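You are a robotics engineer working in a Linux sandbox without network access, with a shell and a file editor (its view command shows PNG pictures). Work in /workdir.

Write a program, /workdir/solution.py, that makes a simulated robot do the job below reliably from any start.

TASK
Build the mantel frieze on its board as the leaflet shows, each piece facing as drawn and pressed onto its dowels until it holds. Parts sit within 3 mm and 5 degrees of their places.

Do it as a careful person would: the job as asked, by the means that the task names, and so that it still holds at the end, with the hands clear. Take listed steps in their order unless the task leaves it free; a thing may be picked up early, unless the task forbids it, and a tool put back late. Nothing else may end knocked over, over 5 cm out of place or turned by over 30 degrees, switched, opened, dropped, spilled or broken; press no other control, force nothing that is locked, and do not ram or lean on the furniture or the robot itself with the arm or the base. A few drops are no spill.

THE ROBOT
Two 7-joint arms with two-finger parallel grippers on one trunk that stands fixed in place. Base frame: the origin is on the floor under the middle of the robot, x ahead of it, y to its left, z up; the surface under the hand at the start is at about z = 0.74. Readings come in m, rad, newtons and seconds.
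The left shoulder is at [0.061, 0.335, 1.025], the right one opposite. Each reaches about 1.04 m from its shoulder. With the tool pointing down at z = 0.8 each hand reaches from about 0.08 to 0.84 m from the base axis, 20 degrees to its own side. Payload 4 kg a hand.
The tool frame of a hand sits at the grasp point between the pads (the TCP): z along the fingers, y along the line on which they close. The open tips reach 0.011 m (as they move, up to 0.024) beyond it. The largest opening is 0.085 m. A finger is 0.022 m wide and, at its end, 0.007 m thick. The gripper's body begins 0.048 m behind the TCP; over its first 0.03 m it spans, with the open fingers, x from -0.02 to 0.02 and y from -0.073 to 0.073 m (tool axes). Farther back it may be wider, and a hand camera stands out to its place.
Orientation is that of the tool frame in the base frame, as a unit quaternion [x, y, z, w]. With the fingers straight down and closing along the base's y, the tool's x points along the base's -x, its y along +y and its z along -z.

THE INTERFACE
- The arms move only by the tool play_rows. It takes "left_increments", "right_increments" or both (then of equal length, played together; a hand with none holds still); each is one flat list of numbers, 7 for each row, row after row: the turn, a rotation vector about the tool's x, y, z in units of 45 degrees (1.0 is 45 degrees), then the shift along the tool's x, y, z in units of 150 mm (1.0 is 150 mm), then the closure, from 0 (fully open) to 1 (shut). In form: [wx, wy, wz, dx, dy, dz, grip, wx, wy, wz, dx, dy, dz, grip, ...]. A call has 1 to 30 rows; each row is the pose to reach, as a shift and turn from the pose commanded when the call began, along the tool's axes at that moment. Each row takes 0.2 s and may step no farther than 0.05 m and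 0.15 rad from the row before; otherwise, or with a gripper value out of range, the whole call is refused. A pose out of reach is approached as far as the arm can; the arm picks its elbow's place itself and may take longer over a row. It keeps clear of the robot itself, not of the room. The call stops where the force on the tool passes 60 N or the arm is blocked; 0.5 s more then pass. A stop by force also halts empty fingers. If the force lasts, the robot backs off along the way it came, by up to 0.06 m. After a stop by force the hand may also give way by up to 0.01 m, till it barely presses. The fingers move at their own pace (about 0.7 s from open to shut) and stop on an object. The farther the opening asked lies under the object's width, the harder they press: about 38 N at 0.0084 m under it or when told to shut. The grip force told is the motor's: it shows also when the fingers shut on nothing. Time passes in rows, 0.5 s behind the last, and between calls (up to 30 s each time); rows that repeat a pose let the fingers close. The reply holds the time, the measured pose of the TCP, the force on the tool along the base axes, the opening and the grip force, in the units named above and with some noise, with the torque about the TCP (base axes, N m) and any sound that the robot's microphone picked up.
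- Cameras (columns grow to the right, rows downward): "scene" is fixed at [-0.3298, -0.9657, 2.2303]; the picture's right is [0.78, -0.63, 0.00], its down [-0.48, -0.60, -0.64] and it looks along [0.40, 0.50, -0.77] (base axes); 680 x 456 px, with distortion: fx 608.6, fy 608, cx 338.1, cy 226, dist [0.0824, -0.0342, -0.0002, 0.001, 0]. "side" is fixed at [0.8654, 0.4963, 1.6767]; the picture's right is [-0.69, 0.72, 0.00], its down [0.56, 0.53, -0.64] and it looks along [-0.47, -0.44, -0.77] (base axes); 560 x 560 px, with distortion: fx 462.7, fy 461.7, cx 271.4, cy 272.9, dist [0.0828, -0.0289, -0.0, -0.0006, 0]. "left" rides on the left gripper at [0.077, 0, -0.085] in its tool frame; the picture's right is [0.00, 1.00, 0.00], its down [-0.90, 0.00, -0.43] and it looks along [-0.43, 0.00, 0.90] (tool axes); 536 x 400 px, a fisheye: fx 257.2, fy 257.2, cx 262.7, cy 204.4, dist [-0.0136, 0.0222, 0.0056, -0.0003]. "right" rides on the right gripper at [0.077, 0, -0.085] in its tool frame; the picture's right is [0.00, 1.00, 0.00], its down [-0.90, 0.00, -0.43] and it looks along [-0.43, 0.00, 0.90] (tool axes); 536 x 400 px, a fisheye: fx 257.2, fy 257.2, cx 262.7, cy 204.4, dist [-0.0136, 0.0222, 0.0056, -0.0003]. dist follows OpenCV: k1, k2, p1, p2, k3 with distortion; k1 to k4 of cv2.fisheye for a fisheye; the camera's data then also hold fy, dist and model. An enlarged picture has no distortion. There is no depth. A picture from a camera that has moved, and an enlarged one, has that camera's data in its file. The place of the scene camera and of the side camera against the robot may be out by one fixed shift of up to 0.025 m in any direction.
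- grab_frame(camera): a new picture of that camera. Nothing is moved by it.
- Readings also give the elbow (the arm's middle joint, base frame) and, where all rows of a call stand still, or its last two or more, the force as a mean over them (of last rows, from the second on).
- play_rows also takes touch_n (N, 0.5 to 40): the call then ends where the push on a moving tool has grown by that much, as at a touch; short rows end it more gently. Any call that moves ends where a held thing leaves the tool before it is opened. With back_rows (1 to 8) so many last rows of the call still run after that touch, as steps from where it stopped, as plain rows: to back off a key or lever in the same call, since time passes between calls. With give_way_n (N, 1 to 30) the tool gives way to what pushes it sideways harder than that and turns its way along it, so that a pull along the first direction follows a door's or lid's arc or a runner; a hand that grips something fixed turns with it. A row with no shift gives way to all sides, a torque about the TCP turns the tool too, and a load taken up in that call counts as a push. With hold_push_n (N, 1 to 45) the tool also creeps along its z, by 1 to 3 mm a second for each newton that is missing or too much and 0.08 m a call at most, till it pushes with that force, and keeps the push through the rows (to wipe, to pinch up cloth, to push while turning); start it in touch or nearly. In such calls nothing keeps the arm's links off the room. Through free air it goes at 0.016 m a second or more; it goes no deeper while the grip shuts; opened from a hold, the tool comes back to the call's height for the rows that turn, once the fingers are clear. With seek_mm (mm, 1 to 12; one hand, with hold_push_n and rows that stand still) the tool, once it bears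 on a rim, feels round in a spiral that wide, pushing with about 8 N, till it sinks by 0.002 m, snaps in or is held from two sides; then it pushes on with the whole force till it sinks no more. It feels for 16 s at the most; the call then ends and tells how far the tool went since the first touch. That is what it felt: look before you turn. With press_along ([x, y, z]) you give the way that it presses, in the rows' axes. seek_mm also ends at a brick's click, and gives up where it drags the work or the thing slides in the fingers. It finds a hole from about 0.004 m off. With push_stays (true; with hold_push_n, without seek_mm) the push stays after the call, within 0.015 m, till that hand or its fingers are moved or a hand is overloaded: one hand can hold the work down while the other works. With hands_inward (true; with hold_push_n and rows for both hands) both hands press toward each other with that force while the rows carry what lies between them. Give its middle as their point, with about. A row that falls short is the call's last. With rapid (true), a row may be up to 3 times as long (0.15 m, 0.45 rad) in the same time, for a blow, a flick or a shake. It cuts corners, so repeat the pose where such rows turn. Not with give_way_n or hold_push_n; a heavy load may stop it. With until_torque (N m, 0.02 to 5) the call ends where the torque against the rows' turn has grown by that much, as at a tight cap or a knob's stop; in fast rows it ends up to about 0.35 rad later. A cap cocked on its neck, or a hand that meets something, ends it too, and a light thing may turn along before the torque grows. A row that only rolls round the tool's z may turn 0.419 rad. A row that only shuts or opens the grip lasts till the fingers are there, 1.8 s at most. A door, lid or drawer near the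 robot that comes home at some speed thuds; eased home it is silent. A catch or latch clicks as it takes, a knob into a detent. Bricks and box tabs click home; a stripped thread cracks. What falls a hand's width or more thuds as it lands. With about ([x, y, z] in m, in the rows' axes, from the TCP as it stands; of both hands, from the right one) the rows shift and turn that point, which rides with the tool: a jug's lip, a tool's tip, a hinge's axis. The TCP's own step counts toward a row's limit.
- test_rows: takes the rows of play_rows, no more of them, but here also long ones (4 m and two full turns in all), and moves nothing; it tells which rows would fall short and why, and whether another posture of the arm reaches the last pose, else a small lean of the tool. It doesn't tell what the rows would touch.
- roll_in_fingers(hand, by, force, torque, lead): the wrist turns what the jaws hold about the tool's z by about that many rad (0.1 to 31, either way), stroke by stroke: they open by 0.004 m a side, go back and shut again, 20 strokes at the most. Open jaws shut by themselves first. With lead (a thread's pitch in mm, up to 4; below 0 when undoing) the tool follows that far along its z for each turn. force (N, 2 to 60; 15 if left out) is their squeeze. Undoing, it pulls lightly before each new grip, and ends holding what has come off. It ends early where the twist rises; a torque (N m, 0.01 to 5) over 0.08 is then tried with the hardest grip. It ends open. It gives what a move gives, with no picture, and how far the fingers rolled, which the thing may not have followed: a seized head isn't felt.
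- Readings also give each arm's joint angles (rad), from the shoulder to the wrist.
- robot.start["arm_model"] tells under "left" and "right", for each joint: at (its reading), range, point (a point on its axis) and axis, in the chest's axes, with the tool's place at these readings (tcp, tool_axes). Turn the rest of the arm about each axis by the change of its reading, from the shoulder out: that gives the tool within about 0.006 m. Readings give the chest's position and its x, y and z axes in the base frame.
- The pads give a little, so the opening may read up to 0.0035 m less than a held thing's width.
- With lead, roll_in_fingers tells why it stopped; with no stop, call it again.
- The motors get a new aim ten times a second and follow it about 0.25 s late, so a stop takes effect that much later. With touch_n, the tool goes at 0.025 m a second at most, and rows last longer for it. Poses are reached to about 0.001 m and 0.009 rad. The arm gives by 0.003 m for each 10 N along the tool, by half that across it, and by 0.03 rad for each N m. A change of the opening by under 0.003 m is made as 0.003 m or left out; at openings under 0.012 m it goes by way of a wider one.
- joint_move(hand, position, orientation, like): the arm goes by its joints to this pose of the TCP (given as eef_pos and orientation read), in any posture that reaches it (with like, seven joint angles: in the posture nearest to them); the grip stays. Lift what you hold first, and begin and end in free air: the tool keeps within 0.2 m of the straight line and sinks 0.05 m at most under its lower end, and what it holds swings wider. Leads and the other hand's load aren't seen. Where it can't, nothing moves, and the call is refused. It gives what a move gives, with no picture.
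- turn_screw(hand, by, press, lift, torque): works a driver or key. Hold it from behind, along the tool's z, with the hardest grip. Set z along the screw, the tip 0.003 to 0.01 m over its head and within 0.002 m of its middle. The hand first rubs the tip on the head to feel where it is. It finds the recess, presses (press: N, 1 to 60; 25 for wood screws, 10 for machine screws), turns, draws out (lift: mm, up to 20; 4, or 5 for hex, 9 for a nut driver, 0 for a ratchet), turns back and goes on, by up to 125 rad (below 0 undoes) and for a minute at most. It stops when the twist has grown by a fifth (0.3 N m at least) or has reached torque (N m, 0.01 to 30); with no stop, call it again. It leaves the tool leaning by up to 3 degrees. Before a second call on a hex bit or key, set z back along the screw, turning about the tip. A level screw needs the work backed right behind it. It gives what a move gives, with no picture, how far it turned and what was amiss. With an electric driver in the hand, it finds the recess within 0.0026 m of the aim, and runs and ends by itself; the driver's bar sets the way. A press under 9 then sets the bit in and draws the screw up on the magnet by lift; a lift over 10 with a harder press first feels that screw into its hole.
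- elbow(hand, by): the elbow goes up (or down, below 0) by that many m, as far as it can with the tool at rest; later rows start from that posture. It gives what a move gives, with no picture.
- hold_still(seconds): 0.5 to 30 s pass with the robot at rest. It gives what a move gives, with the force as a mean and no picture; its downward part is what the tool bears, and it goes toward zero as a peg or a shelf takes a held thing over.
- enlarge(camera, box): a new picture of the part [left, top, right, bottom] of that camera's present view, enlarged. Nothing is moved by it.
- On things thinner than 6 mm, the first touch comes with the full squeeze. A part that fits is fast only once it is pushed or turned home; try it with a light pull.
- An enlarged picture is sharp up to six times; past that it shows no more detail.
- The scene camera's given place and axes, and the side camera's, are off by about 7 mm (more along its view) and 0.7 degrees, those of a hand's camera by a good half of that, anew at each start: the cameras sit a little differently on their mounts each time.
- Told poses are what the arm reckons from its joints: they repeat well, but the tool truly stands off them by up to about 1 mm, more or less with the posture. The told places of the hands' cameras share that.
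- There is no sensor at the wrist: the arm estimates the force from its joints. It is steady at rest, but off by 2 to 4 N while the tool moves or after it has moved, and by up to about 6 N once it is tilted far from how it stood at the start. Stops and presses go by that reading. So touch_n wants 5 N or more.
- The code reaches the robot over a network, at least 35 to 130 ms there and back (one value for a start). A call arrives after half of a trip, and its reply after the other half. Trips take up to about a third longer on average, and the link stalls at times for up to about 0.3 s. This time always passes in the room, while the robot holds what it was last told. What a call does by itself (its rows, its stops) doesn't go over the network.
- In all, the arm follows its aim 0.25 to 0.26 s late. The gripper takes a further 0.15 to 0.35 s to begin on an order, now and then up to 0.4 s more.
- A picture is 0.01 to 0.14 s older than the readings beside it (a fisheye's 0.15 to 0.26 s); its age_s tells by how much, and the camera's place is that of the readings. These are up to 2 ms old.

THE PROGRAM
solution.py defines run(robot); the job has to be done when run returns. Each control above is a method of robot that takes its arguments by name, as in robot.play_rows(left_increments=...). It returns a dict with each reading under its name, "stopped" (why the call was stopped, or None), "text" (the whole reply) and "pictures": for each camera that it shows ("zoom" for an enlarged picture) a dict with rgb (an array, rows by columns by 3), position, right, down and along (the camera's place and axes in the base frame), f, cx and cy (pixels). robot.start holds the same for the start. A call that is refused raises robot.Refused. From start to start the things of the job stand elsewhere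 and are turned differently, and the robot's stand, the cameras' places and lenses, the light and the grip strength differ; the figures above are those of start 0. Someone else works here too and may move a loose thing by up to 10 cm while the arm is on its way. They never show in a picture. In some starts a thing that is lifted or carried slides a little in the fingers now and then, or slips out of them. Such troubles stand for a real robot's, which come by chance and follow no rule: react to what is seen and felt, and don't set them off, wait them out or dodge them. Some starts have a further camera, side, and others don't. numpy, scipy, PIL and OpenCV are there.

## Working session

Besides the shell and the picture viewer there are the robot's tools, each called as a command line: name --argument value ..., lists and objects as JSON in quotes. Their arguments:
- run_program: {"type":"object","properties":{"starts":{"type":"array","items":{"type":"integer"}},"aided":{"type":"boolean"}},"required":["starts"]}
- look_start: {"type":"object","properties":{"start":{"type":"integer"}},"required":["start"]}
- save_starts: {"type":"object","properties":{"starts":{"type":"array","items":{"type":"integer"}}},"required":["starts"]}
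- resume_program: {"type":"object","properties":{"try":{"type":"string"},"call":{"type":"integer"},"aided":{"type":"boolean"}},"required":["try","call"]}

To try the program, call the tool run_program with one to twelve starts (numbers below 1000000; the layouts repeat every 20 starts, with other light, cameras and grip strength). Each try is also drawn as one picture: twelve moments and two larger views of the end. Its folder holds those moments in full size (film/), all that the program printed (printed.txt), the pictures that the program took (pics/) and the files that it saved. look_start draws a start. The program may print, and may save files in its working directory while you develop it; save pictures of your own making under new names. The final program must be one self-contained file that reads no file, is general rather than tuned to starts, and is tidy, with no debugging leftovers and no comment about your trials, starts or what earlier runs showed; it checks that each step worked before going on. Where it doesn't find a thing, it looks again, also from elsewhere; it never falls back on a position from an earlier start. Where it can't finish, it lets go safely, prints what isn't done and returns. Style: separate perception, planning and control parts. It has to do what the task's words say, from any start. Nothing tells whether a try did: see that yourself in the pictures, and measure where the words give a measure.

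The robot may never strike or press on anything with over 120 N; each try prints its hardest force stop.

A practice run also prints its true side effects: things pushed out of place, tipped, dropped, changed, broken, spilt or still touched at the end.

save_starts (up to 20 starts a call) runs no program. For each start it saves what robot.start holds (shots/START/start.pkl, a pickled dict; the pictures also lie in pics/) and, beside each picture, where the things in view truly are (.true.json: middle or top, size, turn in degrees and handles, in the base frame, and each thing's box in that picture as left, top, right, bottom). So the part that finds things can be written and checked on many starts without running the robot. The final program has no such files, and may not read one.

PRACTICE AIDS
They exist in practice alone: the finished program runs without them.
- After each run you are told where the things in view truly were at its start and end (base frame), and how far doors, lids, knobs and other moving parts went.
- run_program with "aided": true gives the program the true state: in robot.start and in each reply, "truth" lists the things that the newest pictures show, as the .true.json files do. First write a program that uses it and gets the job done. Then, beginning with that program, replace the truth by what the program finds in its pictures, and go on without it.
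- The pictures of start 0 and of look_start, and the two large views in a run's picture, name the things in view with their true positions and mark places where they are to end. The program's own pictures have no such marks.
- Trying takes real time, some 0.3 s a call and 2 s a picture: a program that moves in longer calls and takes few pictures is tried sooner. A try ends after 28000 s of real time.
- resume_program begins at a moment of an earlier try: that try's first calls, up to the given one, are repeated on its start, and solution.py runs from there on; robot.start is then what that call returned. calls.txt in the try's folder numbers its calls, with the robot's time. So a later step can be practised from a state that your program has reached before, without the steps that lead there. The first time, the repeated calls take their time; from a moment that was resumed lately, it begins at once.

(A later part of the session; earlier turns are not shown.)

```bash
cd /workdir; cat src/30_fit.py src/32_board.py src/34_calibrate.py src/36_survey.py src/38_pieces.py
```

```text
# ======================================================================================
# Perception, part 1: pictures, and fitting a shape's edges to them
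# ======================================================================================

def told_camera_pose(picture):
    axes = np.column_stack([picture["right"], picture["down"], picture["along"]])
    return pose(Rotation.from_matrix(axes).as_matrix(), picture["position"])


class View:
    """An enlarged (pinhole) picture, with the camera's pose and the solids that may block it."""

    def __init__(self, picture, camera=None, blockers=()):
        self.rgb = picture["rgb"]
        self.f = float(picture["f"])
        self.centre = np.array([picture["cx"], picture["cy"]], float)
        self.size = np.array(self.rgb.shape[1::-1])
        self.camera = told_camera_pose(picture) if camera is None else camera
        self.blockers = list(blockers)      # (pose, Convex, margin)
        self.smooth = cv2.GaussianBlur(self.rgb.astype(np.float32), (0, 0), 0.8)
        self.warmth = np.log((self.smooth[..., 0] + 8) / (self.smooth[..., 2] + 8))

    @property
    def eye(self):
        return self.camera[:3, 3]

    def project(self, points):
        local = apply(inverse(self.camera), points)
        return self.f * local[..., :2] / np.maximum(local[..., 2:], 1e-4) + self.centre

    def on_level(self, pixels, height):
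        """Where the pixels' rays meet the horizontal plane at that height."""
        flat = (np.asarray(pixels, float) - self.centre) / self.f
        rays = np.concatenate([flat, np.ones_like(flat[..., :1])], -1) @ self.camera[:3, :3].T
        return self.eye + rays * (height - self.eye[2]) / np.minimum(rays[..., 2:], -1e-3)

    def shows(self, points, border=3, blockers=()):
        pixels = self.project(points)
        seen = ((pixels > border) & (pixels < self.size - 1 - border)).all(1)
        for place, solid, margin in itertools.chain(self.blockers, blockers):
            back = inverse(place)
            seen[seen] = ~solid.hides(apply(back, self.eye), apply(back, points[seen]), margin)
        return seen

    def sample(self, pixels, image=None):
        pixels = pixels.astype(np.float32)
        return cv2.remap(self.smooth if image is None else image, pixels[..., 0], pixels[..., 1],
                         cv2.INTER_LINEAR, borderMode=cv2.BORDER_REPLICATE)


class EdgeMatches:
    """For each visible edge point of a shape, the nearest clear edge in one picture."""

    def __init__(self, view, shape, place, reach, blockers=(), limit=700):
        self.view = view
        points, directions = shape.visible_edges(apply(inverse(place), view.eye))
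        seen = np.flatnonzero(view.shows(apply(place, points), reach + 3, blockers))
        self.length = len(seen) * Shape.SPACING
        if len(seen) > limit:
            seen = seen[np.linspace(0, len(seen) - 1, limit).astype(int)]
        self.points = points[seen]
        pixels = view.project(apply(place, self.points))
        along = view.project(apply(place, self.points + directions[seen] * 0.1 * MM)) - pixels
        along = unit(along)
        self.normals = np.c_[-along[:, 1], along[:, 0]]
        self.offsets, self.weights = np.zeros((2, len(seen)))
        if len(seen):
            self._search(pixels, along, reach)
        self.targets = (pixels * self.normals).sum(1) + self.offsets

    def _search(self, pixels, along, reach):
        steps = np.arange(-reach - 2, reach + 3.0)
        lines = pixels[:, None] + steps[:, None] * self.normals[:, None]
        profile = sum(self.view.sample(lines + k * along[:, None]) for k in (-2, 0, 2)) / 3
        slope = np.linalg.norm(profile[:, 2:] - profile[:, :-2], axis=2)
        contrast = slope / (np.linalg.norm(profile[:, 1:-1], axis=2) + 60)
        before, here, after = slope[:, :-2], slope[:, 1:-1], slope[:, 2:]
        strength = np.minimum(contrast[:, 1:-1], 0.2) * ((here >= before) & (here > after))
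        nearness = np.exp(-0.5 * (steps[2:-2] / (0.6 * reach)) ** 2)
        best = (np.sqrt(strength) * nearness * (strength > 0.02)).argmax(1)
        at = np.arange(len(best)), best
        bend = np.minimum(before[at] - 2 * here[at] + after[at], -1e-6)
        self.offsets = steps[2:-2][best] + np.clip(0.5 * (before[at] - after[at]) / bend, -0.5, 0.5)
        self.weights = np.clip((strength[at] - 0.02) / 0.06, 0, 1)

    def linearise(self, place):
        """Pixel errors, and their derivatives by a twist in the shape's own frame."""
        relative = inverse(self.view.camera) @ place
        local = apply(relative, self.points)
        flat = local[:, :2] / local[:, 2:]
        errors = ((self.view.f * flat + self.view.centre) * self.normals).sum(1) - self.targets
        slope = np.c_[self.normals, -(self.normals * flat).sum(1)] * self.view.f / local[:, 2:]
        slope = slope @ relative[:3, :3]
        return errors, np.c_[slope, np.cross(self.points, slope)]


class Fit:
    """Pose fitted to pictures from a first guess.

    match(pose, reach) gives the matches for one round. The spread holds the standard
    deviations of the guess, as a twist in the frame 'about' (its own frame by default)."""

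    PIXEL_NOISE = 1.5

    def __init__(self, match, guess, spread, reaches, about=None):
        self.pose = guess.copy()
        frame = np.eye(4) if about is None else inverse(about) @ guess
        lever = np.cross(frame[:3, 3], frame[:3, :3].T).T
        adjoint = np.block([[frame[:3, :3], lever], [np.zeros((3, 3)), frame[:3, :3]]])
        scaled = adjoint / np.asarray(spread, float)[:, None]
        prior = scaled.T @ scaled
        for reach in reaches:
            self.matches = match(self.pose, reach)
            weights = np.concatenate([m.weights for m in self.matches])
            for scale in (0.6 * reach, 0.35 * reach, 0.25 * reach):
                errors, slopes = map(np.concatenate,
                                     zip(*[m.linearise(self.pose) for m in self.matches]))
                trust = weights / (1 + (errors / scale) ** 2) ** 2 / self.PIXEL_NOISE ** 2
                self.information = slopes.T @ (slopes * trust[:, None])
                pull = slopes.T @ (trust * errors) + prior @ to_twist(inverse(guess) @ self.pose)
                self.pose = self.pose @ from_twist(-np.linalg.solve(self.information + prior, pull))
        self.covariance = np.linalg.inv(self.information + prior)
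        self.agreement = np.minimum(weights, 1) * np.exp(-0.5 * errors ** 2)
        self.support = self.agreement.sum() / max(len(errors), 1)

    @property
    def evidence(self):
        """Length of the edges that were found, less a share of all that should have shown."""
        return (self.support - 0.18) * np.mean([m.length for m in self.matches])


def fit_shape(views, shape, guess, spread, reaches=(14, 8, 5, 3, 3), about=None, blockers=(), limit=700):
    def match(place, reach):
        return [EdgeMatches(view, shape, place, reach, blockers, limit) for view in views]
    return Fit(match, guess, spread, reaches, about)


class DowelMatches:
    """Where the board's dowels show in one picture, found by matching a drawing of each."""

    GRID = 0.3          # mm a pixel, in a patch of the picture laid onto the board's face
    SHADES = np.array([-0.6, 0.39, 0.17, -0.27])    # side, chamfer, top, shade round the foot

    def __init__(self, view, board, reach, blockers=()):
        self.view = view
        eye = apply(inverse(board), view.eye) / MM
        grey = view.rgb.astype(np.float32).mean(2)
        points, targets, weights = [], [], []
        self.count = 0
        for x, y, radius in DOWELS:
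            outline = np.vstack([ring(circle(radius + 1.5, 6) + (x, y), 2, z) for z in (0, DOWEL_HEIGHT)])
            if not view.shows(apply(board, outline), 8, blockers).all():
                continue
            self.count += 1
            offset, score = self._locate(grey, board, np.array([x, y]), radius, eye, reach)
            if score > 0.55:
                foot = np.array([x, y, 0]) * MM
                points.append(foot)
                targets.append(view.project(apply(board, foot + np.r_[offset, 0] * MM)))
                weights.append(min(1.0, (score - 0.5) / 0.3))
        self.points = np.repeat(np.reshape(points, (-1, 3)), 2, 0)
        self.normals = np.tile(np.eye(2), (len(points), 1))
        self.targets = np.ravel(targets)
        self.weights = np.repeat(weights, 2) * 30.0     # a dowel is worth many edge points

    linearise = EdgeMatches.linearise

    @staticmethod
    def _layers(grid, eye, radius):
        """Cover of a dowel's side, chamfer and top, and its shade, as seen against the board."""
        def discs(levels, radii):
            growth = eye[2] / (eye[2] - np.asarray(levels))
            middles = -eye[:2] * (growth[:, None] - 1)
            gaps = np.hypot(grid[..., :1] - middles[:, 0], grid[..., 1:] - middles[:, 1])
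            return (gaps - radii * growth).min(-1)

        shoulder, tip = DOWEL_HEIGHT - 0.63 * radius, 0.52 * radius
        chamfer = discs(np.linspace(shoulder, DOWEL_HEIGHT, 4), np.linspace(radius, tip, 4))
        whole = np.minimum(discs(np.linspace(0, shoulder, 6), radius), chamfer)
        covers = [0.5 - 0.5 * np.tanh(gap / 0.45) for gap in (whole, chamfer, discs([DOWEL_HEIGHT], tip))]
        shade = np.exp(-np.maximum(discs([0], radius), 0) / 1.5) * (1 - covers[0])
        return np.stack(covers + [shade], -1)

    def _locate(self, grey, board, place, radius, eye, reach):
        eye = eye - np.r_[place, 0]
        tip = -eye[:2] * DOWEL_HEIGHT / (eye[2] - DOWEL_HEIGHT)
        half = np.ceil((np.abs(tip) / 2 + radius + 1.5) / self.GRID).astype(int)
        extra = int(reach / self.GRID) + 1

        def grid(border):
            axes = [np.arange(-n - border, n + border + 1) * self.GRID for n in half]
            return np.stack(np.meshgrid(*axes), -1) + tip / 2

        def patch(points):
            flat = np.concatenate([points + place, np.zeros_like(points[..., :1])], -1) * MM
            return self.view.sample(self.view.project(apply(board, flat)), grey)

        inner = grid(0)
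        layers = self._layers(inner, eye, radius)
        drawing = (layers @ self.SHADES).astype(np.float32)
        scores = cv2.matchTemplate(patch(grid(extra)), drawing, cv2.TM_CCOEFF_NORMED)
        offset = (np.array(cv2.minMaxLoc(scores)[3]) - extra) * self.GRID
        basis = np.c_[layers.reshape(-1, 4), np.ones(drawing.size), inner.reshape(-1, 2)]
        for _ in range(3):
            seen = patch(inner + offset).ravel()
            shades = np.linalg.lstsq(basis, seen, rcond=None)[0]
            slopes = np.stack(np.gradient(layers @ shades[:4], self.GRID)[::-1], -1).reshape(-1, 2)
            step = np.linalg.lstsq(np.c_[basis, slopes], seen, rcond=None)[0][-2:]
            offset = offset - np.clip(step, -0.4, 0.4)
        flat = seen - basis[:, 4:] @ shades[4:]
        return offset, np.corrcoef(flat, drawing.ravel())[0, 1]


def fit_board(view, guess, spread, reaches, blockers=()):
    def match(place, reach):
        found = [DowelMatches(view, place, 0.4 * reach, blockers)]
        if reach < 10:
            found.append(EdgeMatches(view, BOARD_OUTLINE, place, reach, blockers))
        return found
    return Fit(match, guess, spread, reaches)


def solve_mount(views, fits, mount, board):
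    """The camera's true pose on the hand, and the board's, from the board as fitted in each view."""
    arm_scatter = np.diag(np.repeat([0.25 * MM, 0.001], 3) ** 2)
    sightings = [(view.tool, inverse(view.camera) @ fit.pose,
                  np.linalg.cholesky(np.linalg.inv(fit.covariance + arm_scatter)).T)
                 for view, fit in zip(views, fits)]

    def misses(change):
        camera, place = mount @ from_twist(change[:6]), board @ from_twist(change[6:])
        return np.concatenate([weight @ to_twist(inverse(place) @ tool @ camera @ seen)
                               for tool, seen, weight in sightings]
                              + [change[:3] / (6 * MM), change[3:6] / 0.02, rotation_vector(place)[:2] / 0.002])

    change = least_squares(misses, np.zeros(12), x_scale=MM, loss="soft_l1", f_scale=2).x
    return mount @ from_twist(change[:6]), board @ from_twist(change[6:]), np.sqrt(np.mean(misses(change) ** 2))


# ======================================================================================
# Perception, part 3: the table, the board and the leaflet's stand, from high up
# ======================================================================================

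class Grid:
    """Square cells on a level plane; rows run along y and columns along x."""

    def __init__(self, low, high, cell, height):
        self.low, self.cell, self.height = np.asarray(low, float), cell, height
        x, y = np.meshgrid(*[np.arange(a, b, cell) for a, b in zip(low, high)])
        self.points = np.stack([x, y, np.full_like(x, height)], -1)
        self.shape = x.shape

    def position(self, cells):
        return self.low + self.cell * np.asarray(cells)

    def seen(self, view, blockers=()):
        return view.shows(self.points.reshape(-1, 3), 2, blockers).reshape(self.shape)

    def lay(self, view, image):
        return view.sample(view.project(self.points), image)


def fill(mask, cells):
    """Mark the convex hull of these (column, row) points."""
    cv2.fillConvexPoly(mask, cv2.convexHull(np.round(cells * 16).astype(np.int32)), 1, shift=4)
    return mask


def grown(mask, cells):
    size = 2 * abs(cells) + 1
    change = cv2.dilate if cells > 0 else cv2.erode
    return change(mask.astype(np.uint8), cv2.getStructuringElement(cv2.MORPH_ELLIPSE, (size, size))) > 0


def largest_patch(mask):
    count, labels, stats, _ = cv2.connectedComponentsWithStats(mask.astype(np.uint8), connectivity=4)
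    return labels == 1 + stats[1:, cv2.CC_STAT_AREA].argmax() if count > 1 else mask


def table_warmth(views):
    """Ratio of red to blue on the table, which is the bluest large thing in these pictures."""
    values = np.concatenate([view.warmth[::4, ::4].ravel() for view in views])
    return np.median(values[np.abs(values - np.percentile(values, 8)) < 0.1])


class Overview:
    """High pictures of the table, laid into one map.  Their warmth is zero on the table."""

    CELL = 4 * MM
    EXTENT = (0.1, -0.9), (1.15, 0.9)

    def __init__(self, views, height):
        self.views, self.height = views, height
        self.grid = Grid(*self.EXTENT, self.CELL, height)
        bare = sum(self.grid.seen(view) & (self.grid.lay(view, view.warmth) < 0.11) for view in views)
        self.bare = grown(grown(bare > 0, -1), 1)

    @staticmethod
    def _pale(view, grid):
        green = view.smooth[..., 1]
        return ((grid.lay(view, green) > 1.3 * np.median(green[view.warmth < 0.11]))
                & (grid.lay(view, view.warmth) > 0.25))

    def table_outline(self):
        table = self.bare & largest_patch(grown(self.bare, 6))
        corners = cv2.approxPolyDP(cv2.convexHull(cv2.findNonZero(table.astype(np.uint8))), 2, True)
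        return self.grid.position(corners[:, 0])

    def _oblong(self, field, inner, outer, yaws):
        """Level pose at which a box covers the field's +1 and the rest of an outer box its -1."""
        half, best = 66, (0.5, None)
        field = np.pad(field.astype(np.float32), half)
        for yaw in yaws * DEG:
            inside, around = (fill(np.zeros((2 * half + 1,) * 2, np.uint8),
                                   apply(turn(EZ, yaw), box_corners(*box))[:, :2] / self.CELL + half)
                              for box in (inner, outer))
            rim = around > inside
            pattern = (inside / inside.sum() - rim / rim.sum()).astype(np.float32) / 2
            _, score, _, at = cv2.minMaxLoc(cv2.matchTemplate(field, pattern, cv2.TM_CCORR))
            if score > best[0]:
                best = score, shift(*self.grid.position(at), self.height) @ turn(EZ, yaw)
        return best[1]

    def board(self):
        """The pale oblong of the board's size, give or take half a turn; None if there is none."""
        top = Grid(*self.EXTENT, self.CELL, self.height + BOARD_THICKNESS * MM)
        seen = np.array([top.seen(view) for view in self.views])
        pale = np.array([self._pale(view, top) for view in self.views])
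        field = ((2 * pale - 1) * seen).sum(0) / np.maximum(seen.sum(0), 1)
        fenced = np.min(FENCE_BOXES, (0, 1)), np.max(FENCE_BOXES, (0, 1))
        guess = self._oblong(field, BOARD_BOX, fenced, np.arange(-90, 90, 2))
        if guess is None:
            return None
        return fit_shape(self.views, BOARD_OUTLINE, shift(z=BOARD_THICKNESS * MM) @ guess,
                         [0.01, 0.01, 0.005, 0.003, 0.003, 0.04], (8, 5, 3)).pose

    def stand(self, board):
        """A box that leans back from the leaflet's bottom edge, as [(frame, [box])]."""
        behind = self.grid.points[..., 0] > board[0, 3] + BOARD_HALF[0] * MM
        field = np.where(self.bare | ~behind, -1, sum(self.grid.seen(view) for view in self.views) > 0)
        half = LEAFLET_WIDTH / 2
        edge = self._oblong(field, ((0, -half, 0), (0.06, half, 0)),
                            ((-0.012, -half - 0.012, 0), (0.06, half + 0.012, 0)), np.arange(-30, 31))
        box = np.array([(-0.008, -half - 0.012, 0), (0.30, half + 0.012, 0.33)])
        return [] if edge is None else [(edge @ turn(EY, 28 * DEG), [box])]


# ======================================================================================
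# Perception, part 4: loose pieces
# ======================================================================================

class WoodMap:
    """Where pictures show wood on the table: +1 in all of them, -1 not in one of them, 0 unseen."""

    CELL = 1.5 * MM

    def __init__(self, views, scene, low, high):
        self.views, self.scene = views, scene
        self.grid = Grid(low, high, self.CELL, scene.table_height + 3 * MM)
        on_table = scene.inside_table(self.grid.points) > 0.008
        blockers = scene.fixed_blockers()
        self.framed = np.any([self.grid.seen(view) for view in views], 0)
        self.seen = np.array([self.grid.seen(view, blockers) & on_table for view in views])
        wood = np.array([self.grid.lay(view, view.warmth) > 0.36 for view in views])
        self.field = np.where((self.seen & ~wood).any(0), -1, self.seen.any(0)).astype(np.float32)
        self.field[(self.field > 0) & ~grown(grown(self.field > 0, -1), 1)] = 0

    def views_of(self, point):
        column, row = np.clip(np.round((point[:2] - self.grid.low) / self.CELL).astype(int), 0,
                              np.subtract(self.grid.shape[::-1], 1))
        views = [view for view, seen in zip(self.views, self.seen) if seen[row, column]] or self.views
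        return sorted(views, key=lambda view: np.linalg.norm(view.eye[:2] - point[:2]))

    def outline(self, kind, place, views, origin=None, shape=None):
        """The cells that the piece covers in all of these views."""
        origin = self.grid.low if origin is None else origin
        solids = [kind.hull] if kind is not TOOTHED else kind.shape.solids
        common = np.ones(shape or self.grid.shape, bool)
        for view in views:
            mask = np.zeros(common.shape, np.uint8)
            for solid in solids:
                rays = apply(place, solid.corners) - view.eye
                points = view.eye + rays * (self.grid.height - view.eye[2]) / rays[:, 2:]
                fill(mask, (points[:, :2] - origin) / self.CELL)
            common &= mask > 0
        return common

    def compare(self, piece):
        """How much of the piece's outline is in view, how much of that is wood, and of its rim."""
        inside = self.outline(piece.kind, piece.pose, self.views_of(piece.middle))
        rim = grown(inside, 4) & ~grown(inside, 1)
        whole = piece.kind.cover(piece.pose) / self.CELL ** 2
        seen = (self.field[inside] != 0).sum()
        return (seen / max(inside.sum(), whole), (self.field[inside] > 0).sum() / max(seen, 1),
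                (self.field[rim] > 0).sum() / max(rim.sum(), 1))

    def _cover(self, piece):
        return grown(self.outline(piece.kind, piece.pose, self.views_of(piece.middle)), 2)

    def explain(self, piece):
        self.field[self._cover(piece) & (self.field > 0)] = 0

    def is_convincing(self, piece):
        """A small piece that the pictures cut off might be the end of a strip."""
        if piece is None or piece.score < 0.02:
            return False
        return self.compare(piece)[0] > 0.6 if piece.kind.is_long else (
            self.compare(piece)[0] > 0.3 and self.framed[self._cover(piece)].mean() > 0.95)

    def guesses(self, blob):
        """Kinds and poses whose outlines suit this patch of wood, with their merits."""
        cells = np.argwhere(blob)[:, ::-1]
        middle = cells.mean(0).round().astype(int)
        spread, axes = np.linalg.eigh(np.cov(cells.T))
        length, direction = np.sqrt(12 * spread[1]) * self.CELL, np.arctan2(*axes[::-1, 1])
        centre = np.r_[self.grid.position(middle), self.scene.table_height]
        views = self.views_of(centre)[:3]
        green = self.grid.lay(views[0], views[0].smooth[..., 1])
        around = grown(blob, 10) & (self.field < 0)
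        is_dark = around.any() and np.percentile(green[blob], 70) < 0.95 * np.median(green[around])
        found = []
        for kind in LONG_KINDS if length > 0.16 else SMALL_KINDS:
            half = int((np.linalg.norm(kind.high - kind.low) / 2 + 0.025) / self.CELL)
            slack = np.minimum((cells.max(0) - cells.min(0)) // 2 + 2, 60 if kind.is_long else 30)
            patch = cv2.getRectSubPix(np.pad(self.field, 1), tuple(map(int, 2 * (half + slack) + 1)), tuple(middle + 1.0))
            yaws = (direction - np.pi / 2 + np.add.outer([0, np.pi], np.arange(-3, 4) * 0.6 * DEG).ravel()
                    if kind.is_long else [0.0] if kind is ROSETTE else np.arange(0, 360, 12) * DEG)
            for rest in kind.rests:
                scored = []
                for yaw in yaws:
                    place = shift(*centre) @ turn(EZ, yaw) @ rest
                    inside = self.outline(kind, place, views, centre[:2] - half * self.CELL, (2 * half + 1,) * 2)
                    pattern = (1.6 * inside - 0.6 * grown(inside, 3)).astype(np.float32)
                    _, merit, _, at = cv2.minMaxLoc(cv2.matchTemplate(patch, pattern, cv2.TM_CCORR))
                    scored.append((merit, yaw, shift(*(at - slack) * self.CELL) @ place))
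                while scored:
                    merit, yaw, place = max(scored, key=lambda entry: entry[0])
                    found.append((merit * (1 if kind.is_dark == is_dark else 0.7), kind, place))
                    scored = [entry for entry in scored if abs(wrap(entry[1] - yaw)) > 50 * DEG]
        return sorted(found, key=lambda entry: -entry[0]), views

    def identify(self, blob, blockers):
        """The piece that explains a patch of wood best, or None."""
        guesses, views = self.guesses(blob)
        best = None
        for merit, kind, place in guesses[:16]:
            if merit < 0.6 * guesses[0][0]:
                break
            fit = fit_on_table(views, kind, place, blockers)
            piece = Piece(kind, kind.settled(fit.pose, self.scene.table_height))
            _, wood, rim = self.compare(piece)
            piece.score = fit.evidence * (wood * (1 - rim) * merit / guesses[0][0]) ** 2
            if best is None or piece.score > best.score:
                best = piece
        return best

    def pieces(self):
        """Every piece that the map shows, apart from those already explained."""
        found = []
        while True:
            blob = largest_patch(self.field > 0)
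            if blob.sum() * self.CELL ** 2 < 350 * MM ** 2:
                return found
            piece = self.identify(blob, [b for other in found for b in other.blockers()])
            left = (self.field > 0).sum()
            if self.is_convincing(piece):
                found.append(piece)
                self.explain(piece)
            if left - (self.field > 0).sum() < 30:
                self.field[blob] = 0


def profile_merit(fit):
    """How well the pictures bear out the fit of a strip, above all at its end face."""
    on_end = np.concatenate([np.abs(each.points[:, 1]) for each in fit.matches]) > (BOARD_HALF[1] - 0.1) * MM
    return fit.agreement[on_end].sum() / (on_end.sum() + 10) + 0.3 * fit.support


def read_profile(piece, end_view, views, height):
    """Tell from its end face which strip this is, how it lies and which way it faces."""
    along = np.arctan2(piece.pose[1, 1], piece.pose[0, 1])
    fits = [(fit_on_table([end_view], kind, shift(*piece.middle[:2], height) @ turn(EZ, yaw) @ rest), kind)
            for kind in LONG_KINDS for yaw in (along - np.pi / 2, along + np.pi / 2) for rest in kind.rests]
    fit, kind = max(fits, key=lambda entry: profile_merit(entry[0]))
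    piece.kind = kind
    piece.pose = kind.settled(fit_on_table(views, kind, kind.settled(fit.pose, height)).pose, height)


def fit_on_table(views, kind, guess, blockers=(), error=4 * MM):
    """Fit a piece that rests on the table."""
    middle = apply(guess, kind.middle)
    scale = min(np.linalg.norm(view.eye - middle) / view.f for view in views)
    reach = int(np.clip(1.3 * error / scale, 4, 26))
    spread = [error, error, 0.7 * MM, 0.004, 0.004, error / kind.high[1]]
    reaches = [r for r in (reach, 2 * reach // 3, reach // 3) if r > 3] + [3, 3]
    return fit_shape(views, kind.shape, guess, spread, reaches, shift(*middle), blockers, 500)
```

```bash
cd /workdir; cat src/39_fallen.py src/39z_track.py src/40_reach.py
```

```text
# ======================================================================================
# Perception, part 5: a piece that has fallen, and may lie on anything at any angle
# ======================================================================================

FOUND = 0.4         # share of a shape's edges that a picture has to bear out
LEANING = 4 * MM    # a piece may lean on what seems to be this near


class EdgeMap:
    """The edges of one picture that the known scene does not explain, laid onto a level plane."""

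    CELL = 1.5 * MM
    DIRECTIONS = 8
    CHANCE = 0.2        # what a wrong guess scores

    def __init__(self, view, scene, centre, radius):
        self.view = view
        self.grid, fine = (Grid(centre[:2] - radius, centre[:2] + radius, cell, centre[2])
                           for cell in (self.CELL, self.CELL / 3))
        colours = fine.lay(view, view.smooth)
        dy, dx = np.gradient(colours, axis=(0, 1))
        contrast = 2 * np.sqrt((dx ** 2 + dy ** 2).sum(2)) / (np.linalg.norm(colours, axis=2) + 60)
        along = 0.5 * np.arctan2(2 * (dx * dy).sum(2), (dx ** 2 - dy ** 2).sum(2)) + np.pi / 2
        wood = grown(fine.lay(view, view.warmth) > 0.36, 2)
        unclear = self._known(scene, fine.shape) | ~fine.seen(view, scene.stand_blockers())
        fresh = wood & ~np.take_along_axis(unclear, self._layer(along)[None], 0)[0]
        strength, layers = (np.clip((contrast - 0.03) / 0.07, 0, 1) * fresh).astype(np.float32), []
        self.edges = strength[::3, ::3]
        for angle, mask in zip(np.arange(self.DIRECTIONS) * np.pi / self.DIRECTIONS, unclear):
            layer = np.where(mask, self.CHANCE, strength * np.cos(along - angle) ** 8).astype(np.float32)
            layer = cv2.GaussianBlur(cv2.dilate(layer, np.ones((4, 4), np.uint8)), (0, 0), 1.5)
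            layers.append(layer[::3, ::3] - self.CHANCE)
        self.layers = np.array(layers)

    def _known(self, scene, size):
        """For each direction, the fine cells near such an edge of the board, a dowel or a known piece."""
        known = np.zeros((self.DIRECTIONS, *size), np.uint8)
        bodies = ([(piece.kind.shape, piece.pose) for piece in scene.pieces]
                  + [(BOARD_OUTLINE, scene.board @ shift(z=level)) for level in (0, FENCE_LEVEL * MM)])
        for shape, place in bodies:
            cells, angles = self._trace(shape, place)
            column, row = np.clip((3 * cells).round().astype(int), 0, min(size) - 1).T
            for error in (-9 * DEG, 9 * DEG):
                known[self._layer(angles + error), row, column] = 1
        dowels = np.zeros(size, np.uint8)
        for x, y, radius in DOWELS:
            points = apply(scene.board, np.vstack([ring(circle(radius, 8) + (x, y), 2, z) for z in (0, DOWEL_HEIGHT)]))
            if self.view.shows(points, 0, scene.blockers(scene.placed)).any():
                fill(dowels, 3 * self._cells(points))
        return np.array([grown(layer | dowels, 4) for layer in known])

    def _cells(self, points):
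        rays = points - self.view.eye
        level = self.view.eye + rays * (self.grid.height - self.view.eye[2]) / rays[..., 2:]
        return (level[..., :2] - self.grid.low) / self.CELL

    def _layer(self, angles):
        return np.round(angles / np.pi * self.DIRECTIONS).astype(int) % self.DIRECTIONS

    def _trace(self, shape, place):
        """The cells that the shape's visible edges fall on, and their directions there."""
        points, directions = shape.visible_edges(apply(inverse(place), self.view.eye))
        cells = self._cells(apply(place, points))
        run = self._cells(apply(place, points + directions * MM)) - cells
        return cells, np.arctan2(run[:, 1], run[:, 0])

    def scores(self, shape, place, heights, slack):
        """How well the edges suit the shape, raised by each height and moved by up to slack cells."""
        cells, angles = self._trace(shape, place)
        parallax = np.round(self._cells(place[:3, 3] + np.outer(heights, EZ)) - self._cells(place[:3, 3])).astype(int)
        reach = slack + np.abs(parallax).max()
        column, row = np.clip(cells.round().astype(int) - reach, 0, len(self.edges) - 2 * reach - 1).T
        total = sliding_window_view(self.layers, (2 * reach + 1,) * 2, (1, 2))[self._layer(angles), row, column].sum(0)
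        column, row = (parallax + reach - slack).T
        return sliding_window_view(total, (2 * slack + 1,) * 2)[row, column] / np.sqrt(len(cells) + 1)


def tumbled_attitudes(kind, outward):
    """Every way that a piece may lie, in groups that differ only a little in yaw."""
    if kind.is_long:
        downs = [-turn(EY, roll * DEG)[:3, 2] for roll in range(-130, 131, 10)]
        ways = (90, -90)[:3 - len(kind.symmetries)]
        groups = np.arctan2(outward[1], outward[0]) + np.add.outer(ways, np.arange(-36, 37, 3)) * DEG
    else:
        steps = np.arange(200)
        z, angles = 1 - (2 * steps + 1) / 200, steps * np.pi * (3 - np.sqrt(5)) % (2 * np.pi)
        downs = np.c_[np.sqrt(1 - z ** 2) * np.cos(angles), np.sqrt(1 - z ** 2) * np.sin(angles), z]
        downs = [*downs[angles < 2 * np.pi / len(kind.symmetries)], -EZ, EZ]
        groups = np.arange(0, 360, 12).reshape(-1, 2) * DEG
    return [[turn(EZ, yaw) @ tipped_onto(down) for yaw in yaws] for down in downs for yaws in groups]


def gap_round(scene, piece):
    """The least distance, up to a centimetre, from the piece to the other things on the table."""
    body = Boxes([(np.eye(4), piece.kind.boxes)])
    return body.gaps(piece.pose[None], scene.obstacles(without=piece), 0.01)[0]


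def off_rest(scene, piece):
    """How far the piece's corners are from where they would be if it lay flat on the table."""
    corners = piece.kind.hull.corners
    return np.abs(apply(piece.kind.settled(piece.pose, scene.table_height), corners) - apply(piece.pose, corners)).max()


def is_possible(scene, piece):
    """Whether the piece lies flat or leans on something, and keeps out of all other things."""
    points = np.vstack([piece.outline_points(), piece.middle])
    solids = [(other.pose, solid) for other in scene.near(piece, 0.08) for solid in other.kind.shape.solids]
    solids += [(scene.board, Convex(box_corners(*box))) for box in (BOARD_BOX, *FENCE_BOXES)]
    return (points[:, 2].min() > scene.table_height - 3 * MM
            and (off_rest(scene, piece) < 5 * MM or gap_round(scene, piece) < LEANING)
            and all(solid.distance(apply(inverse(place), points)).min() > -2.5 * MM for place, solid in solids))


def fit_freely(scene, views, piece, error, about):
    """Fit a piece that need not lie level; its turns are taken about the given point."""
    scale = min(np.linalg.norm(view.eye - about) / view.f for view in views)
    reach = int(np.clip(1.3 * error / scale, 4, 26))
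    return fit_shape(views, piece.kind.shape, piece.pose, [error] * 3 + [error / 0.025] * 3,
                     [r for r in (reach, reach, 2 * reach // 3, reach // 3) if r > 3] + [3, 3], shift(*about),
                     scene.blockers(scene.near(piece, 0.08)), 400)


def likely_poses(maps, kind, centre, outward, slack):
    """Poses that suit the edges near the centre, the best first, each with the point that was laid there:
    the middle of a small piece, or the outer end of a strip."""
    heights, guesses = maps[0].grid.height - centre[2] + np.arange(-20, 41, 4) * MM, []
    points = {end: kind.middle + kind.is_long * 0.19 * end * EY for end in (1, -1)}
    shapes = {end: kind.shape.thinned(point, 0.07, 260) for end, point in points.items()}
    for group in tumbled_attitudes(kind, outward):
        end = 1 if group[0][:3, 1] @ outward > 0 else -1
        totals = np.array([sum(each.scores(shapes[end], shift(*centre) @ attitude, heights, slack) for each in maps)
                           for attitude in group])
        best, level, row, column = np.unravel_index(totals.argmax(), totals.shape)
        point = centre + ((column - slack) * EdgeMap.CELL, (row - slack) * EdgeMap.CELL, heights[level])
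        guesses.append((totals.max(), shift(*point) @ group[best] @ shift(*-points[end]), point))
    return [guess[1:] for guess in sorted(guesses, key=lambda guess: -guess[0])]


def search_window(scene, maps, kind, centre, outward):
    """The best fit of a piece of this kind near the centre, or None."""
    slacks, count, spacing = ((50, 18), 30, 5 * DEG) if kind.is_long else ((22, 10), 25, 20 * DEG)
    for slack in slacks:
        guesses = likely_poses(maps, kind, centre, outward, slack)
        centre = np.median([point for _, point in guesses[:7]], 0)
    views, fits = [each.view for each in maps], []
    for _ in range(min(count, len(guesses))):
        place, point = guesses[0]
        guesses = [guess for guess in guesses if turn_between(place, guess[0]) > spacing] or guesses
        fit = fit_freely(scene, views, Piece(kind, place), 4 * MM, point)
        piece = Piece(kind, fit.pose)
        if off_rest(scene, piece) < 12 * MM:
            flat = fit_on_table(views, kind, kind.settled(fit.pose, scene.table_height),
                                scene.blockers(scene.near(piece, 0.08)), 2 * MM)
            fit = flat if flat.support > 0.93 * fit.support else fit
        if is_possible(scene, Piece(kind, fit.pose)):
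            fits.append(fit)
    return max(fits, key=profile_merit if kind.is_long else lambda fit: fit.evidence, default=None)


def find_fallen(scene, views, kind, point, outward=EY):
    """A piece of this kind, in any pose near the point (for a strip: its outer end), or None."""
    centre = np.r_[point[:2], scene.table_height + 0.025]
    maps = [EdgeMap(view, scene, centre, 0.24) for view in views]
    places = maps[0].grid.points
    distance = np.linalg.norm(places - centre, axis=2)
    busy = cv2.GaussianBlur(sum(each.edges for each in maps), (0, 0), 10) * (distance < 0.14)
    for _ in range(1 if kind.is_long else 3):
        spot = centre if kind.is_long else places.reshape(-1, 3)[busy.argmax()]
        fit = search_window(scene, maps, kind, spot, outward)
        if fit and fit.support > FOUND + 0.15:
            return Piece(kind, fit.pose, fit.evidence)
        busy[np.linalg.norm(places - spot, axis=2) < 0.04] = 0
    return None


# ======================================================================================
# Perception, part 6: keeping the scene up to date
# ======================================================================================

def refresh(scene, views, low, high, doubted=()):
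    """Drop the loose pieces that are gone from this part of the table, add and return new ones."""
    wood = WoodMap(views, scene, low, high)
    scene.forget(doubted)
    for piece in scene.loose:
        seen, share, _ = wood.compare(piece)
        if seen > 0.25 and share < 0.6:
            scene.forget([piece])
    for piece in scene.loose:
        wood.explain(piece)
    found = wood.pieces()
    scene.pieces += found
    return found


def search(scene, views, kind, point, radius, outward):
    """Look in these views for a piece of this kind that the scene lacks; add and return it."""
    if not kind.is_long:
        found = refresh(scene, views, point[:2] - radius, point[:2] + radius)
        doubtful = [piece for piece in found if piece.kind is not kind or gap_round(scene, piece) < 8 * MM]
        if len(doubtful) < len(found):
            return None
        scene.forget(doubtful)
    piece = find_fallen(scene, views, kind, point, outward)
    if piece:
        piece.askew = gap_round(scene, piece) < LEANING and off_rest(scene, piece) > 2 * MM
        piece.pose = piece.pose if piece.askew else kind.settled(piece.pose, scene.table_height)
        piece.inspected = piece.askew
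        scene.pieces.append(piece)
    if not kind.is_long:
        refresh(scene, views, point[:2] - radius, point[:2] + radius)
    return piece


def track(scene, view, piece):
    """Refine the pose of a loose piece from close by; False if it is no longer there."""
    if piece.askew:
        fit, is_wood = fit_freely(scene, [view], piece, 1.5 * MM, piece.middle), True
    else:
        fit = fit_on_table([view], piece.kind, piece.pose, scene.blockers(scene.near(piece, 0.08)), 3 * MM)
        wood = WoodMap([view], scene, piece.middle[:2] - 0.1, piece.middle[:2] + 0.1)
        is_wood = wood.compare(Piece(piece.kind, fit.pose))[1] > 0.85
    if fit.support < FOUND or not is_wood:
        return False
    piece.pose = fit.pose
    return True


def fit_board_near(scene, view, guess, focus, spread, reaches):
    """Fit the board to one view, by its dowels, its edges and the pieces on it."""
    about = [piece for piece in scene.pieces if view.shows(piece.outline_points(), -40, ()).any()]
    fixed = [piece for piece in about if piece.slot is not None]

    def match(place, reach):
        for piece in fixed:
            piece.pose = place @ piece.slot
        blockers = scene.blockers(about, 1.0 * MM)
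        found = [DowelMatches(view, place, 0.35 * reach, blockers),
                 EdgeMatches(view, BOARD_OUTLINE, place, reach, blockers)]
        for piece in fixed:
            others = scene.blockers([other for other in about if other is not piece])
            found.append(EdgeMatches(view, piece.kind.shape, piece.pose, reach, others, 250))
            found[-1].points = apply(piece.slot, found[-1].points)
        return found

    fit = Fit(match, guess, spread, reaches, shift(*focus))
    scene.set_board(scene.board)
    return fit


def board_in_view(scene, view, guess, focus):
    """The pose of the board, which lies on the table, as this view has it round the focus."""
    spread = [1.2 * MM, 1.2 * MM, 0.4 * MM, 0.0015, 0.0015, 0.003]
    return fit_board_near(scene, view, guess, focus, spread, (7, 4, 3)).pose


def board_rise(scene, view, lying, focus, suspected):
    """How far the board, which is loose between its fences, has been lifted at the focus."""
    spread = [1.2 * MM, 1.2 * MM, 2.5 * MM, 0.015, 0.008, 0.003]
    fit = max((fit_board_near(scene, view, shift(z=height) @ lying, focus, spread, (9, 5, 3)) for height in (0, suspected)),
              key=lambda fit: fit.agreement.sum())
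    return (apply(fit.pose @ inverse(lying), focus) - focus)[2]


def locate_held(scene, views, piece, tool, search):
    """Fit a piece between the fingers; with search, also where it may have slid to."""
    blockers = scene.blockers(scene.near(piece, 0.08))
    slides = [np.eye(4)]
    if search:
        slides += [shift(x * MM, 0, z * MM) for x, z in ((0, 4), (0, 8), (0, 12), (0, 16), (0, 20), (0, -4),
                                                         (4, 0), (-4, 0), (4, 4), (-4, 4), (8, 0), (-8, 0))]
        slides += [shift(z=0.012) @ turn(EY, angle * DEG * (0.15 if piece.kind.is_long else 1)) @ shift(z=-0.012)
                   for angle in (8, -8, 16, -16)]
    spread = [3 * MM, 0.8 * MM, 3 * MM, 0.015, 0.02 if piece.kind.is_long else 0.06, 0.015]
    fits = [fit_shape(views, piece.kind.shape, tool @ slide @ inverse(tool) @ piece.pose, spread,
                      (10, 6, 4, 3), tool, blockers, 500) for slide in slides]
    return max(fits, key=lambda fit: fit.support + 0.03 * (fit is fits[0]))
# ======================================================================================
# Planning, part 1: what an arm can reach, and paths
# ======================================================================================

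HAND_DOWN = turn(EY, np.pi)


def hand_pose(position, yaw=0.0, pitch=0.0):
    """Tool pointing down, turned by yaw; a positive pitch swings the camera's side down."""
    return shift(*position) @ turn(EZ, yaw) @ turn(EY, -pitch) @ HAND_DOWN


def straight(start, goal, step, count=None, turn_step=0.12):
    twist = to_twist(inverse(start) @ goal)
    count = count or int(np.ceil(max(np.linalg.norm(twist[:3]) / step,
                                     np.linalg.norm(twist[3:]) / turn_step, 0.5)))
    return [start @ from_twist(twist * (k + 1) / count) for k in range(count)]


def swing_and_spin(tool):
    """A tool's attitude as a spin about the vertical, followed by a swing away from it."""
    axis = np.cross(-EZ, tool[:3, 2])
    swing = unit(axis) * np.arctan2(np.linalg.norm(axis), -tool[2, 2])
    return swing, heading(from_twist(np.r_[0, 0, 0, -swing]) @ tool @ HAND_DOWN)


class Reach:
    """The arm as shoulder, elbow and wrist, with the elbow up and a little outward."""

    SPAN = (0.27, 0.733)
    BEND = 1.95
    RAISE = 80 * DEG    # of the upper arm: through the upright, the shoulder's joints would flip
    ROLL = 3.2      # a little past the joint's stop: the elbow makes up for that

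    def __init__(self, model, start):
        axes, origin = np.array(start["chest axes"]), np.array(start["chest position"])
        points = np.array(model["point"]) @ axes + origin
        tcp = np.array(model["tcp"]) @ axes + origin
        self.shoulder, self.side = points[1], np.sign(points[1, 1])
        self.upper, self.fore = np.linalg.norm(points[[3, 5]] - points[[1, 3]], axis=1)
        self.hand = np.linalg.norm(tcp - points[5])
        tool = pose((np.array(model["tool_axes"]) @ axes).T, tcp)
        self.roll_sign = np.sign(np.array(model["axis"][6]) @ axes @ tool[:3, 2])
        self.roll_zero = 0.0
        self.roll_zero = model["at"][6] - self._roll(tool, unit(points[5] - points[3]))

    def wrist(self, tools):
        return tools[..., :3, 3] - self.hand * tools[..., :3, 2]

    def _roll(self, tools, forearm):
        across, along = (tools[..., :3, 1] * forearm).sum(-1), (tools[..., :3, 0] * forearm).sum(-1)
        return wrap(self.roll_zero - self.roll_sign * np.arctan2(across, along))

    def posture(self, tools):
        """Span from shoulder to wrist; the wrist's bend, its part that folds the way the elbow
        does, and its roll."""
        line = self.wrist(tools) - self.shoulder
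        span = np.linalg.norm(line, axis=-1, keepdims=True)
        line = line / span
        foot = np.clip((self.upper ** 2 - self.fore ** 2 + span ** 2) / (2 * span), 0, self.upper)
        outward = self.side * unit(np.cross(EZ, line))
        raised = unit(self.side * np.cross(line, outward) + 0.25 * outward)
        forearm = unit((span - foot) * line - np.sqrt(self.upper ** 2 - foot ** 2) * raised)
        bend = np.arccos(np.clip((forearm * tools[..., :3, 2]).sum(-1), -1, 1))
        fold = (np.cross(forearm, tools[..., :3, 2]) * np.cross(raised, line)).sum(-1)
        return span[..., 0], bend, fold, self._roll(tools, forearm)

    def strain(self, tools):
        """Zero for easy poses, growing toward the arm's limits, infinite beyond them."""
        span, bend, fold, roll = self.posture(tools)
        near_limits = (np.maximum(span - 0.69, 0) / 0.04 + np.maximum(0.33 - span, 0) / 0.06
                       + np.maximum(np.abs(roll) - 2.85, 0) / 0.4 + np.maximum(0.45 - fold, 0) / 0.3)
        line = self.wrist(tools) - self.shoulder
        possible = ((span > self.SPAN[0]) & (span < self.SPAN[1]) & (bend < self.BEND) & (fold > 0.15)
                    & (np.linalg.norm(line[..., :2], axis=-1) > self._nearest(line[..., 2])))
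        return np.where(possible, near_limits, np.inf)

    def _nearest(self, height):
        """How near the wrist may come to the shoulder's vertical, at this height over the shoulder."""
        drop = self.upper * np.sin(self.RAISE) - height
        return self.upper * np.cos(self.RAISE) + np.sqrt(np.maximum(self.fore ** 2 - drop ** 2, 0))

    def pulled_in(self, tool):
        """The pose, shifted level toward or away from the shoulder as far as the reach demands."""
        line = self.wrist(tool) - self.shoulder
        near, far = np.sqrt(np.maximum(np.square(self.SPAN) - line[2] ** 2, 0))
        flat = np.linalg.norm(line[:2])
        return shift(*line[:2] * (np.clip(flat, max(near, self._nearest(line[2])), far) / flat - 1)) @ tool

    def sweep(self, start, goal, roll):
        """A way from pose to pose that spins the way round that the wrist's roll allows."""
        (swing0, spin0), (swing1, spin1) = swing_and_spin(start), swing_and_spin(goal)
        ways = []
        for spin in wrap(spin1 - spin0) + 2 * np.pi * np.array([0, -1, 1]):
            length = max((abs(spin) + np.linalg.norm(swing1 - swing0)) / 0.12,
                         np.linalg.norm(goal[:3, 3] - start[:3, 3]) / 0.035)
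            tools = np.array([shift(*start[:3, 3] * (1 - share) + goal[:3, 3] * share)
                              @ from_twist(np.r_[0, 0, 0, swing0 * (1 - share) + swing1 * share])
                              @ turn(EZ, spin0 + spin * share) @ HAND_DOWN
                              for share in np.linspace(0, 1, int(length) + 2)])
            rolls = np.unwrap(np.r_[roll, self.posture(tools)[3]])
            ways.append((max(abs(rolls[-1]), self.ROLL), abs(spin), list(tools)))
        return min(ways, key=lambda way: way[:2])[2]
```

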